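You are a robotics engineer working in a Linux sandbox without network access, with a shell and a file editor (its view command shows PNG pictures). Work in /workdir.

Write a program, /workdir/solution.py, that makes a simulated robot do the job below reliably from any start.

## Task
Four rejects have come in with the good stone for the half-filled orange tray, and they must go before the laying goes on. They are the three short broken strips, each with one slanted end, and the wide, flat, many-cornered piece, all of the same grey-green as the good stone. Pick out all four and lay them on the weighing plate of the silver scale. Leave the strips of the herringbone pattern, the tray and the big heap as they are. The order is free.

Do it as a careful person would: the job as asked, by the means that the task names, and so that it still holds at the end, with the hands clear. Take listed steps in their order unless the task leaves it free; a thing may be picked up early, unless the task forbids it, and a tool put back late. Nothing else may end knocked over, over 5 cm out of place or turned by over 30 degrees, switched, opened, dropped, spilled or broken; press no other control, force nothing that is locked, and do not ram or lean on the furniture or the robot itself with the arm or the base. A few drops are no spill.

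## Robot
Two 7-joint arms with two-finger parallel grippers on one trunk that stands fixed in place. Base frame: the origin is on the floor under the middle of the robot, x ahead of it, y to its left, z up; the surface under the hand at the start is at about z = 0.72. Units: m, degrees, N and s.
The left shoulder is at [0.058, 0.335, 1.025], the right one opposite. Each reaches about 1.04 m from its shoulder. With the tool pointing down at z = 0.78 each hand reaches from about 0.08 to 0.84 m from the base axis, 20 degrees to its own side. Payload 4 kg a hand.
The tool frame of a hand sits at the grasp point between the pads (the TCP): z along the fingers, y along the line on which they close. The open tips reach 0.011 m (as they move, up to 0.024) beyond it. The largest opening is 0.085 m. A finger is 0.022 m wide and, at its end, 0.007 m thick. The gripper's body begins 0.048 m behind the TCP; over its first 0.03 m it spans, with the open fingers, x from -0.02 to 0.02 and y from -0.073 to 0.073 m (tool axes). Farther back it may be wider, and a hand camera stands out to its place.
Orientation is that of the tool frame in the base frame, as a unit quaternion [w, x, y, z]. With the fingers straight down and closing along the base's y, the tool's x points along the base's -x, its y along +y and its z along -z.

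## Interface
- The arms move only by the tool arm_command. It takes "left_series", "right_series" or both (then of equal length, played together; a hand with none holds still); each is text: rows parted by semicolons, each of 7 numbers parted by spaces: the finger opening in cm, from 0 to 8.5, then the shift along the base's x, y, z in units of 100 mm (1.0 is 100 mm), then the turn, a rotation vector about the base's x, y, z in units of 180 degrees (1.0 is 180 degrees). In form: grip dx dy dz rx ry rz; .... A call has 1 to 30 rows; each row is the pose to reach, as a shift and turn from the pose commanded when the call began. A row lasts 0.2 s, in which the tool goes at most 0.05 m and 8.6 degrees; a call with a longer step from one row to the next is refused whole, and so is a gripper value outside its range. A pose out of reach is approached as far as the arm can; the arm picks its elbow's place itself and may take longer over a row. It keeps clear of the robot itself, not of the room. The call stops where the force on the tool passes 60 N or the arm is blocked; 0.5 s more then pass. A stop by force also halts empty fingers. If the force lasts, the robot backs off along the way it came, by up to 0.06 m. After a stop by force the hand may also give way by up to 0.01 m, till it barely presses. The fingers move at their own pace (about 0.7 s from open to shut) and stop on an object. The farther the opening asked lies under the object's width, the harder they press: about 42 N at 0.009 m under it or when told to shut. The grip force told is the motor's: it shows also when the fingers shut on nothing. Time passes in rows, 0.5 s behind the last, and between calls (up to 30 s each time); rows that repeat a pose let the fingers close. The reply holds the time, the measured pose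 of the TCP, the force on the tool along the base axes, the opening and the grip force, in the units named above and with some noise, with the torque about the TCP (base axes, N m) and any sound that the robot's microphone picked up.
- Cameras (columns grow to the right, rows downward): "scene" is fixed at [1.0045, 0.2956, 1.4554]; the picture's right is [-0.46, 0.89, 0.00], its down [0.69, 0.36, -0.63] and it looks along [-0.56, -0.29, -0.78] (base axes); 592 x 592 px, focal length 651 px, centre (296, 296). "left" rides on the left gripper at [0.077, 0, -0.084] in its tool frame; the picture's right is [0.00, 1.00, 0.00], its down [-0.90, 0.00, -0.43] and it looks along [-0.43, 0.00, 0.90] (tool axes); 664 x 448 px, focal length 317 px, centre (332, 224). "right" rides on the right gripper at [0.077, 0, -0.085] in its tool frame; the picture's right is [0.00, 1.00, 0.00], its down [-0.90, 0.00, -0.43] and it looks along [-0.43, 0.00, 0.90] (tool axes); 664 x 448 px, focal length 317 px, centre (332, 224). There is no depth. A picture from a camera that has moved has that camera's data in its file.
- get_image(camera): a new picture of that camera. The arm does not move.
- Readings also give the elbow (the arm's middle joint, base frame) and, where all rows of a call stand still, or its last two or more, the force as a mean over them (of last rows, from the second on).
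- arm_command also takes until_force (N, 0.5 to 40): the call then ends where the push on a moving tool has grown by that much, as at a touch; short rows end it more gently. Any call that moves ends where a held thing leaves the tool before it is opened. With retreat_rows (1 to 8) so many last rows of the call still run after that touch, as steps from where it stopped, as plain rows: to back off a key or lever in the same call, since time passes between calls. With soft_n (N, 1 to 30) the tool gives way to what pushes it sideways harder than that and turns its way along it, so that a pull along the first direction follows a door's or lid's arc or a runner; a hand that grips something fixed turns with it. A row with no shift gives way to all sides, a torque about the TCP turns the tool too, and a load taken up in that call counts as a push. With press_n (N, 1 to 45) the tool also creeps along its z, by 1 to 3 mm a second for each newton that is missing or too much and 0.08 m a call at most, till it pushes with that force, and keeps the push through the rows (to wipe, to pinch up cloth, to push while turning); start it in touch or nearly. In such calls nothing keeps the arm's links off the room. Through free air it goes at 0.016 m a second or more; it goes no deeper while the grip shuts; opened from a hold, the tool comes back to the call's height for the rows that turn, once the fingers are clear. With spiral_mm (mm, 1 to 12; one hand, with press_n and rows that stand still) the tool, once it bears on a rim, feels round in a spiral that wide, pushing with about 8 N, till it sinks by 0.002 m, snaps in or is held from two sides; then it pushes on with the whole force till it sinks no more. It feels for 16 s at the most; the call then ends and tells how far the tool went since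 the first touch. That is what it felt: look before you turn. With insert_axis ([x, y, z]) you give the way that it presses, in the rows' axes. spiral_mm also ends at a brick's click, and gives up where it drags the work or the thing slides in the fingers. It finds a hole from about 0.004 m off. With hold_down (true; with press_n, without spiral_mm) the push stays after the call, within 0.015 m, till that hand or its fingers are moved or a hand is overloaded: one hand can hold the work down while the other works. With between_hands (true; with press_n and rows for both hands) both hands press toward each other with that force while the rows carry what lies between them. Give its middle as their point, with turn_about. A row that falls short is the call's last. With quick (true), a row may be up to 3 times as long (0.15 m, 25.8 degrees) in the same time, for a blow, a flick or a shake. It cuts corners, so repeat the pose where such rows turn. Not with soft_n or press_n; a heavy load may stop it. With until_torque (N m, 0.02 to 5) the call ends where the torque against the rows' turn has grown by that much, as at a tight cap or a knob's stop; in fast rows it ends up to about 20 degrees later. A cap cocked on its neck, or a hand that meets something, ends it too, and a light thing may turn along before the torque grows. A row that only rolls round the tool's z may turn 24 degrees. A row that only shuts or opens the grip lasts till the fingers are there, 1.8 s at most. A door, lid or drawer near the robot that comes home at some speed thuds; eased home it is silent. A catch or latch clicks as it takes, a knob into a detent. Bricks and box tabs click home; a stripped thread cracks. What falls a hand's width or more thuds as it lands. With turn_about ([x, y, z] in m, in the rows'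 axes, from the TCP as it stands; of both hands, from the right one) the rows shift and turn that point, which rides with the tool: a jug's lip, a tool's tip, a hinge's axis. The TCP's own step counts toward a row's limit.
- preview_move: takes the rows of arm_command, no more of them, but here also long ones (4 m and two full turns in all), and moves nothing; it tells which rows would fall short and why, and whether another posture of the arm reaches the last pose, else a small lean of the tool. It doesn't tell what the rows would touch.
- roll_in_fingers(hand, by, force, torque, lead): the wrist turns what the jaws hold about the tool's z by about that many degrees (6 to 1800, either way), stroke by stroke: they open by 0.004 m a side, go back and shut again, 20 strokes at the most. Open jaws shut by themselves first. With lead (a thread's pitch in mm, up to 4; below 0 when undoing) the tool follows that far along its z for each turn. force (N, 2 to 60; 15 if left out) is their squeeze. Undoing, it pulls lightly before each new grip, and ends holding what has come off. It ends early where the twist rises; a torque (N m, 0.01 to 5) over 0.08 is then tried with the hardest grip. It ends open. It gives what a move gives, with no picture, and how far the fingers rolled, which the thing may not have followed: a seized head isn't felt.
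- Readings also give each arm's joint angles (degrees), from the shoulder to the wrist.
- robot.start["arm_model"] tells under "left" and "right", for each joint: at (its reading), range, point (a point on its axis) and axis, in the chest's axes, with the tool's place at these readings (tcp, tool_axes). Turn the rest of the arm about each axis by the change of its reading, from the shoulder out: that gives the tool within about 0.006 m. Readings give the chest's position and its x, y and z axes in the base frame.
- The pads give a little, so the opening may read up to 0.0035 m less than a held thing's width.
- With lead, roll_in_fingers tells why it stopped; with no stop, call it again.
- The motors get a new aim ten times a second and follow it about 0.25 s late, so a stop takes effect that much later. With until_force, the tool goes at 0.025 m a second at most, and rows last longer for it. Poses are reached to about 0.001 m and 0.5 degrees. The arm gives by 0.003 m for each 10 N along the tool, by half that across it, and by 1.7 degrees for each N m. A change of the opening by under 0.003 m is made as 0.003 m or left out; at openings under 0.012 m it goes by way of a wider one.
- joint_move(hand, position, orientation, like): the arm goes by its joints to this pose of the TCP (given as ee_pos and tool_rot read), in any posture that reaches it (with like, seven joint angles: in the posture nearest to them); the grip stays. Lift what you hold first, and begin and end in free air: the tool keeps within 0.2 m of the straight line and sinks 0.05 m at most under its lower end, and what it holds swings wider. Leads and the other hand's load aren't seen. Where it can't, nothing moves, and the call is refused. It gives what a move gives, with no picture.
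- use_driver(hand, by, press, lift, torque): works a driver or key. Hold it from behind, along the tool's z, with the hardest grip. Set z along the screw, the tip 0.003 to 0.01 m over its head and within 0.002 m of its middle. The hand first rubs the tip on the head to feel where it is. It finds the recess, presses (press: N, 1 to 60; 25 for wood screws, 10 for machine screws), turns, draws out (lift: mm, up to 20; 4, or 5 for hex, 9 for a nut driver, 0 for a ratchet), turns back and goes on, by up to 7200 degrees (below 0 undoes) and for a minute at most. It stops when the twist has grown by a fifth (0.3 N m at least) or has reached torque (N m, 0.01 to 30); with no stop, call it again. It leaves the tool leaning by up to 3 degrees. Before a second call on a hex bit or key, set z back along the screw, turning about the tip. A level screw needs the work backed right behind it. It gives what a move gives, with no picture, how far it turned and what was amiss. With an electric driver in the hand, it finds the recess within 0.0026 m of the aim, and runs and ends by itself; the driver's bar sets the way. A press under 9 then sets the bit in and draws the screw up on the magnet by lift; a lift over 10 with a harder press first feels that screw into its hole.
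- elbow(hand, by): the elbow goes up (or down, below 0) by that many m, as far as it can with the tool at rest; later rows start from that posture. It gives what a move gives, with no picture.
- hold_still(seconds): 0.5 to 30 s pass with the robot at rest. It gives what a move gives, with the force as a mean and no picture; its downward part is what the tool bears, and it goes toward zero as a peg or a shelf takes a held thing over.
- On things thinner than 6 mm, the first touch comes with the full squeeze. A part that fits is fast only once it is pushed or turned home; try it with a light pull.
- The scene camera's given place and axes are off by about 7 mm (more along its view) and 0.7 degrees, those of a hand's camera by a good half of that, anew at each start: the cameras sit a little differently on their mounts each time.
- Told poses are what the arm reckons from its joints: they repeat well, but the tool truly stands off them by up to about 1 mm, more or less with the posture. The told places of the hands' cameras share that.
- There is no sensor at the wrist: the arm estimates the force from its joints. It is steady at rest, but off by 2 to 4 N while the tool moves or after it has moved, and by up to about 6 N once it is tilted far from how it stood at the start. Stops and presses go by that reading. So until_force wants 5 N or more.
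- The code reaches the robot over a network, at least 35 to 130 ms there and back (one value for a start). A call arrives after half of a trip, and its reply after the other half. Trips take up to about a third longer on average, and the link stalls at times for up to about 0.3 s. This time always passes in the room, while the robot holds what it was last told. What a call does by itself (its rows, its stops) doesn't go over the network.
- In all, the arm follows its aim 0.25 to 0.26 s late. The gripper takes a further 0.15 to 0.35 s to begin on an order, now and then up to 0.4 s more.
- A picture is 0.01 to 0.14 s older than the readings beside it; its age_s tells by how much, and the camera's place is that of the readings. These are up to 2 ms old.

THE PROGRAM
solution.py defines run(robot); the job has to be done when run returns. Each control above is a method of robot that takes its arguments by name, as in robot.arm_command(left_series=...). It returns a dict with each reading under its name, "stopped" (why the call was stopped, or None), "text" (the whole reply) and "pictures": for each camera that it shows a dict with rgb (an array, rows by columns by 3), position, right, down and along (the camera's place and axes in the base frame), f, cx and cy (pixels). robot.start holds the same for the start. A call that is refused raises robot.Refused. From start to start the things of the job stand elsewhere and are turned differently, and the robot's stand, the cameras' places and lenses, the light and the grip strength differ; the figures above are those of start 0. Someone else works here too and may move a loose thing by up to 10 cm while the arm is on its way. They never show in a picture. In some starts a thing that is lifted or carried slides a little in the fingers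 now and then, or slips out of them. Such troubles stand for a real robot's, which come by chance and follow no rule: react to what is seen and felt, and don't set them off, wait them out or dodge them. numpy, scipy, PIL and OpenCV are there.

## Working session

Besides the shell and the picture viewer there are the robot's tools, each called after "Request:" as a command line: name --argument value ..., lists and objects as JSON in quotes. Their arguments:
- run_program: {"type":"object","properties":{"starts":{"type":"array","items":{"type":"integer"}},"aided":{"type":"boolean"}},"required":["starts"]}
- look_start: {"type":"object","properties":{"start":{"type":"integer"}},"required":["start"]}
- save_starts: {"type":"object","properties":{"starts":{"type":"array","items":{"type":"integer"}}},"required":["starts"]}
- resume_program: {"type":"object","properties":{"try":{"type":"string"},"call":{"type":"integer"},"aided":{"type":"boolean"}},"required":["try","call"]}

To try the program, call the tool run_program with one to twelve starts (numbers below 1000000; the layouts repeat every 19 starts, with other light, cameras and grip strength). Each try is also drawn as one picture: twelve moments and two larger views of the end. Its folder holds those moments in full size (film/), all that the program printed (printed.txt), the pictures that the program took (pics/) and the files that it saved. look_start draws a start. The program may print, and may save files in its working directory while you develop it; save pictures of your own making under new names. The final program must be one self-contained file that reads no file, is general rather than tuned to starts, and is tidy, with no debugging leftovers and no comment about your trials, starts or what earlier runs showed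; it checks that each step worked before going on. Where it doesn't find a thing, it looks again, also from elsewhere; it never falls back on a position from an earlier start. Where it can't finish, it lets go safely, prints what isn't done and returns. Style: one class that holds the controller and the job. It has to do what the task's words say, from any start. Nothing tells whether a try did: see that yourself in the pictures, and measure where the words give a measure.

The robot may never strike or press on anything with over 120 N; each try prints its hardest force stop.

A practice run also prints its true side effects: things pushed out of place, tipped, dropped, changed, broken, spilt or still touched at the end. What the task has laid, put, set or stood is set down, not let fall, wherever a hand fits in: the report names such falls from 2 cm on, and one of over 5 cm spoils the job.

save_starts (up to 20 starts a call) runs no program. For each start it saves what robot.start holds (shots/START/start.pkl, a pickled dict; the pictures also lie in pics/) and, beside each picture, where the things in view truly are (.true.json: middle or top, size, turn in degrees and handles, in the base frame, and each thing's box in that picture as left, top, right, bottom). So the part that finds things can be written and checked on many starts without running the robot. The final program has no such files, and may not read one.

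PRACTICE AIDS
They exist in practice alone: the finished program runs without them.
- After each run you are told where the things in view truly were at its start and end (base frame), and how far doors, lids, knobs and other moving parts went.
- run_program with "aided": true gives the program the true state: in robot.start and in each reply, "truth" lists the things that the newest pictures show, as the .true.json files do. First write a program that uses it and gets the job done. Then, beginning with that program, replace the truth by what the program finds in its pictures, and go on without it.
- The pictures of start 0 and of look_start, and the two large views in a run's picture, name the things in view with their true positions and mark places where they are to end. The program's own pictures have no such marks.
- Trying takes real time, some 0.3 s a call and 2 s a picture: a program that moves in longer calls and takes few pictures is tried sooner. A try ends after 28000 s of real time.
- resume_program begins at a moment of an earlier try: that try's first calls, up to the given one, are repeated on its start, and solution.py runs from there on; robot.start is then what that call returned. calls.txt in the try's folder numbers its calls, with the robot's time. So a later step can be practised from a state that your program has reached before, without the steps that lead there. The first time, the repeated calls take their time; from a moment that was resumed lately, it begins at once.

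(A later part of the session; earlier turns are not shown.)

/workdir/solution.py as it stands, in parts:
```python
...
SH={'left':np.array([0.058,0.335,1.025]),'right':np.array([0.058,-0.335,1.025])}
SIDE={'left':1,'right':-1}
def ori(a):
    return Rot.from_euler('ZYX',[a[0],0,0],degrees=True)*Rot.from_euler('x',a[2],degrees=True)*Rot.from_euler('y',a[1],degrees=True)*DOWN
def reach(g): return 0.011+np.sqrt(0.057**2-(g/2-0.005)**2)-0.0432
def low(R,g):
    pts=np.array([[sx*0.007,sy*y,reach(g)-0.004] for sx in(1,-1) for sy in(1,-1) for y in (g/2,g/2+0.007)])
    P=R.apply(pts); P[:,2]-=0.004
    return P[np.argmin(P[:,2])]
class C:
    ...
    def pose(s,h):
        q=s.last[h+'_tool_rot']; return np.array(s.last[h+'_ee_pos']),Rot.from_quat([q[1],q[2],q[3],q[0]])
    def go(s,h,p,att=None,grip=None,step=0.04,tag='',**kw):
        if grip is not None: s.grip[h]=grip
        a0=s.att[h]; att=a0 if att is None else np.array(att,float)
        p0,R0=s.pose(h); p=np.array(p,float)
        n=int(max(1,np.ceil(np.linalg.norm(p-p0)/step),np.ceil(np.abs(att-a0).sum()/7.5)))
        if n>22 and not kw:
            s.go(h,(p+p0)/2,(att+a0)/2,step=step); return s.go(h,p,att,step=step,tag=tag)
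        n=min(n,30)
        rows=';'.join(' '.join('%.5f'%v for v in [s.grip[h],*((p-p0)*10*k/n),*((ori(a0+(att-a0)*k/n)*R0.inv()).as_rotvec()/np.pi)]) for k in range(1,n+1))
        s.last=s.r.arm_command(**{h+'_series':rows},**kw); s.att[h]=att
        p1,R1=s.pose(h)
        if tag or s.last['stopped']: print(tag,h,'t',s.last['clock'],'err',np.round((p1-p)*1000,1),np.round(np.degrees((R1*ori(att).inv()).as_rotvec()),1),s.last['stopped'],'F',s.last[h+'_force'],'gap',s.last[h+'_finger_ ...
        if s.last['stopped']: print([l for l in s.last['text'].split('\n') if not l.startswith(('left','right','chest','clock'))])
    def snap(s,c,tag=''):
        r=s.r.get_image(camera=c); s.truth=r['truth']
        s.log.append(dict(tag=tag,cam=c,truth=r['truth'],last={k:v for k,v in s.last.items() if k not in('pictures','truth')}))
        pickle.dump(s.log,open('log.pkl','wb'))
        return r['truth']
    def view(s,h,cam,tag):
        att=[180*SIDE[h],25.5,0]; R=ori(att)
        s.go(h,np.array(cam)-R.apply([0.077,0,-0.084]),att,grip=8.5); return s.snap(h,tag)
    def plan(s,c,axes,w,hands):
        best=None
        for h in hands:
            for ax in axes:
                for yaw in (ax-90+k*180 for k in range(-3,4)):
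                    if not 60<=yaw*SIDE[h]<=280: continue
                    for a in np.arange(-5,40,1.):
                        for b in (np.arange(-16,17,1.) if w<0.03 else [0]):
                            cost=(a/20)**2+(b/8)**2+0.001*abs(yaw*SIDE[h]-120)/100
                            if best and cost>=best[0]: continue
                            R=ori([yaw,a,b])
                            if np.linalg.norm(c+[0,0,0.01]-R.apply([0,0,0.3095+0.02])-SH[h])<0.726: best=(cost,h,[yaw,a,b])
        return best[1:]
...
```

View /workdir/view/a.png

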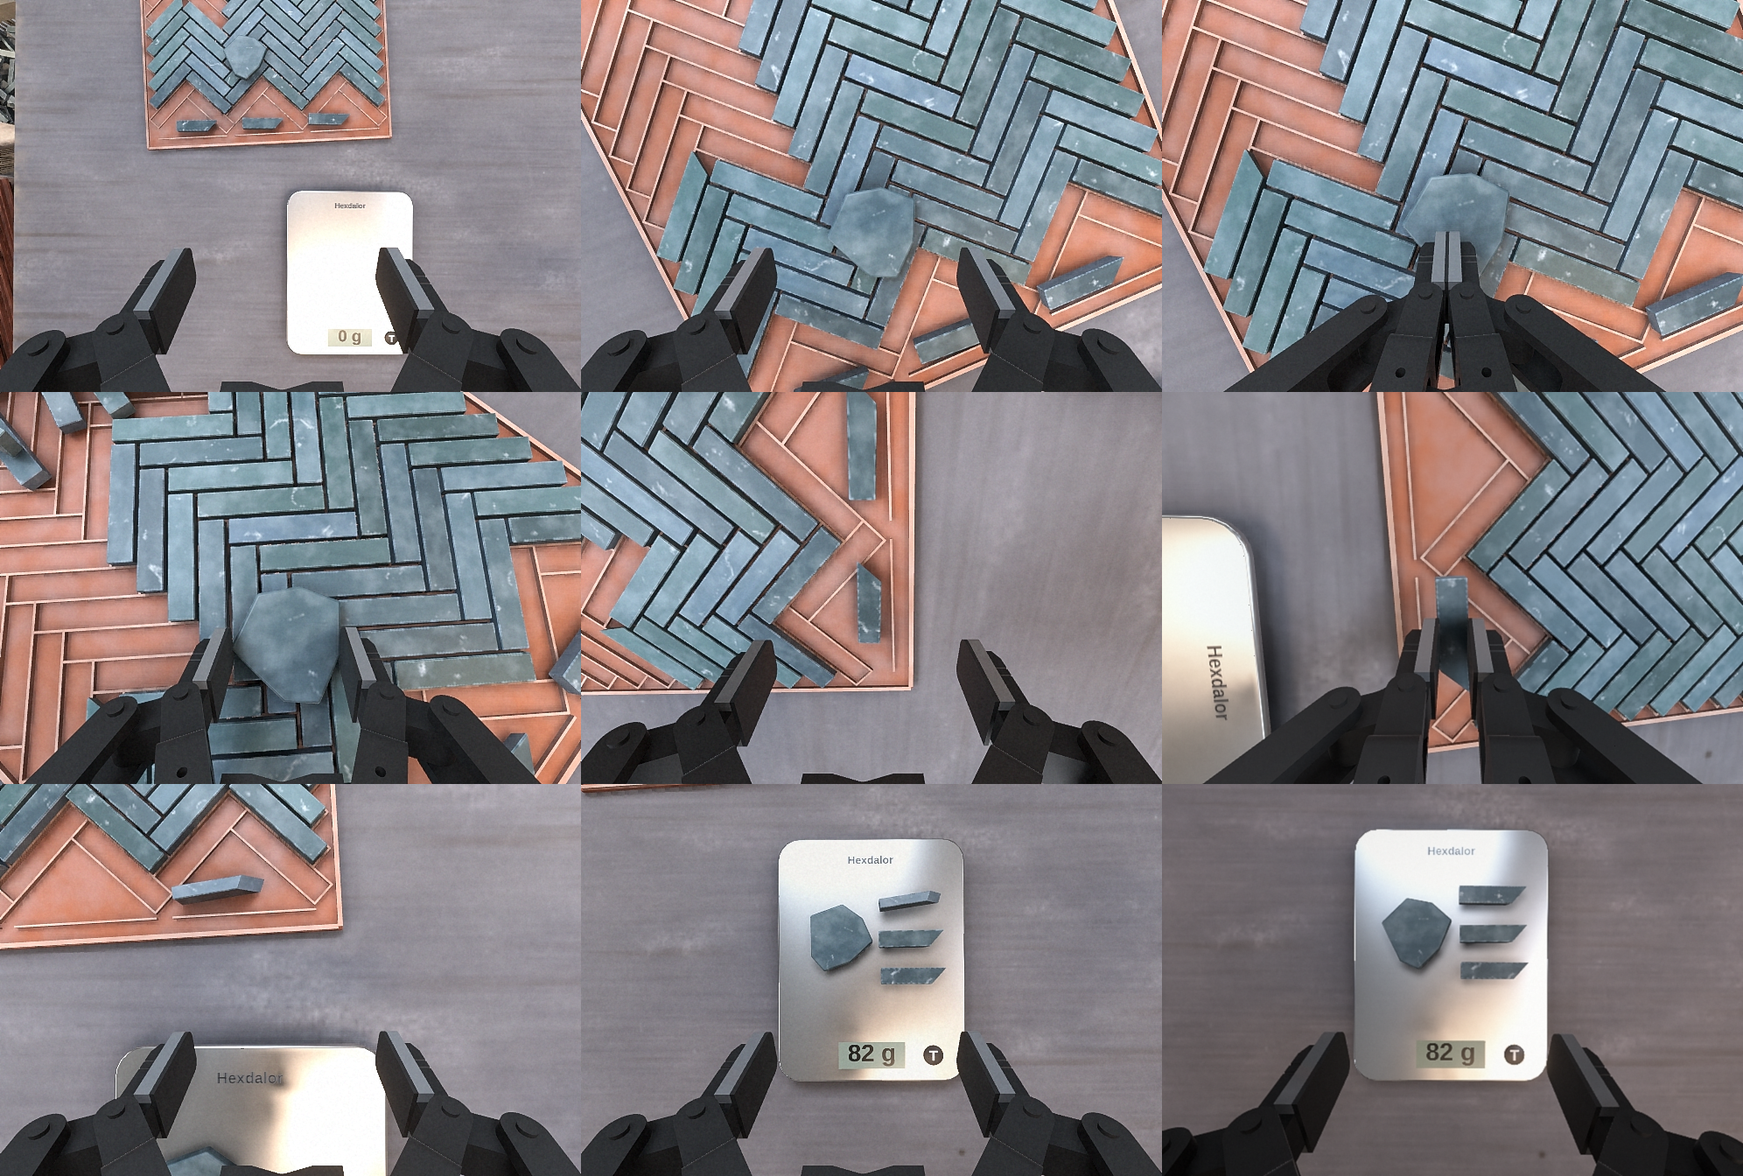

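```bash
cd /workdir; cp solution.py aided1.py; python3 - <<'EOF'
s=open('aided1.py').read()
head=s[:s.index('    def plan(')]
head=head.replace('''    pts=np.array([[sx*0.007,sy*y,reach(g)-0.004] for sx in(1,-1) for sy in(1,-1) for y in (g/2,g/2+0.007)])
    P=R.apply(pts); P[:,2]-=0.004
''','''    pts=np.array([[sx*0.011,sy*y,reach(g)] for sx in(1,-1) for sy in(1,-1) for y in (g/2,g/2+0.007)])
    P=R.apply(pts)
''').replace("        if s.last['stopped']: print([l","        if 0: print([l")
body='''
def bite(att,w):
    a=np.radians(att[1]); x=-np.sign(a)*0.008*min(1,abs(att[1])/15)
    return ori(att).apply([x,0,reach(w)-0.003])
def plan(c,opts):
    best=None
    for h in SH:
        for ax,pt,w,pen in opts:
            for yaw in (ax-90+k*180 for k in range(-3,4)):
                if not 50<=yaw*SIDE[h]<=280: continue
                for a in np.arange(-5,42,1.):
                    for b in (np.arange(-16,17,1.) if w<0.03 else [0]):
                        cost=(a/25)**2+(b/5)**2+0.001*abs(yaw*SIDE[h]-120)/100+pen
                        if best and cost>=best[0]: continue
                        att=[yaw,a,b]
                        if np.linalg.norm(pt-bite(att,w)-ori(att).apply([0,0,0.3095])-SH[h])<0.729: best=(cost,h,att,pt,w)
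    return best[1:]
def find(T,name,near):
    c=[t for t in T if t['name']==name and np.linalg.norm(np.array(t.get('centre',t.get('top')))[:2]-near[:2])<0.03]
    return c[0] if c else None
def short(T): return [(t['name'][-5:],t.get('centre',t.get('top')),t['yaw'],t.get('tilt')) for t in T if t['name'].startswith('broken') or t['name'].endswith('pan')]
def run(robot):
    c=C(robot)
    T=robot.start['truth']
    pc=np.array([t for t in T if t['name']=='broken stone piece'][0]['centre'])
    pan=[t for t in T if t['name']=='bench scale pan'][0]
    c.go('right',[0.45,-0.35,0.98])
    def survey(h,tag):
        for dx,dy in [(-0.12,0.07),(-0.12,-0.11),(-0.03,-0.11),(-0.03,0.07)]:
            print(tag,short(c.view(h,[pc[0]+dx,pc[1]+dy,0.96],tag)))
    print('high',short(c.view('left',[pan['top'][0]-0.04,pan['top'][1],1.05],'high')))
    survey('left','survey')
    slots=[(0,0.036),(-0.032,-0.034),(0,-0.034),(0.032,-0.034)]
    cur='left'; placed=[]; odd=False
    for attempt in range(9):
        if odd: survey(cur,'resurvey%d'%attempt)
        odd=True
        T=c.view(cur,[pan['top'][0]+0.06,pan['top'][1]+0.03,1.10],'over')
        print('over',short(T))
        pans=[t for t in T if t['name']=='bench scale pan']
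        if pans: pan=pans[-1]
        todo=[t for t in T if t['name'].startswith('broken') and (np.abs(np.array(t['centre'][:2])-pan['top'][:2]).max()>0.08)]
        if not todo: break
        todo.sort(key=lambda t:(t['name'],-t['centre'][1])); t=todo[0]
        piece='piece' in t['name']
        y=t['yaw']+90; Rz=Rot.from_euler('z',y,degrees=True); ctr=np.array(t['centre'])
        if piece: opts=[(45+y,ctr+Rz.apply([0.0010,0.0050,0]),0.0494,0),(69+y,ctr+Rz.apply([0.001,0.0057,0]),0.0525,1.0),(116+y,ctr+Rz.apply([-0.0008,0.0046,0]),0.0544,1.0)]
        else: opts=[(y,ctr+Rz.apply([0,0.003,0]),0.014,0)]
        h,att,pt,w=plan(c,opts)
        print('== target',short([t]),h,np.round(att).tolist())
        if h!=cur:
            c.go(cur,[0.45,0.35*SIDE[cur],0.95],[120*SIDE[cur],0,0]); cur=h
        R=ori(att); g=w+(0.018 if piece else 0.011)
        P=pt-bite(att,w)
        c.go(h,P+[0,0,0.05]-R.apply([0,0,0.02]),att,tag='hover')
        T=c.snap(h,'hover'); t2=find(T,t['name'],ctr)
        if t2 is None or np.linalg.norm(np.array(t2['centre'])-t['centre'])>0.002:
            print('MOVED',short(T)); continue
        floor=t['centre'][2]-0.004 if piece or ctr[2]>0.734 else 0.724
        P[2]=floor-low(R,g)[2]
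        c.go(h,P+[0,0,0.025],grip=g*100,step=0.012)
        c.go(h,P+[0,0,0.007],step=0.008,tag='near')
        c.go(h,P-[0,0,0.005],step=0.001,until_force=6,tag='touch')
        p,R1=c.pose(h); print('   tip low at touch',np.round((p+low(R1,c.last[h+'_finger_gap']))[2],4))
        P[2]=p[2]+(0.001 if piece else 0.0003)+max(0,low(R,g)[2]-low(R,w)[2])
        c.go(h,P,grip=0,tag='shut')
        c.go(h,P+[0,0,0.03],step=0.008,tag='lift')
        if c.last[h+'_finger_gap']<0.004:
            print('EMPTY',short(c.snap(h,'empty')))
            c.go(h,P+[0,0,0.06],grip=8.5); continue
        sl=slots[0 if piece else 1+len(placed)%3]
        Q=P+np.array(pan['top'])+[sl[0],sl[1],0]-ctr; Q[2]=P[2]+0.738-floor
        c.go(h,Q+[0,0,0.018],step=0.025,tag='carry')
        T=c.snap(h,'carry'); print('carry',short(T))
        if c.last[h+'_finger_gap']<0.004 or c.last['stopped']:
            print('LOST'); c.go(h,c.pose(h)[0]+[0,0,0.03]); continue
        c.go(h,Q+[0,0,0.006],step=0.006)
        c.go(h,Q-[0,0,0.006],step=0.001,until_force=6,tag='set')
        p,R1=c.pose(h)
        c.go(h,p+[0,0,0.0005],grip=w*100+1.0,tag='open')
        c.go(h,p+[0,0,0.04],step=0.01)
        if not piece: placed.append(1)
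        odd=False
    c.go(cur,[0.45,0.30*SIDE[cur],0.95],[120*SIDE[cur],0,0])
'''
open('solution.py','w').write(head+body)
EOF
```

```text
(no output)
```

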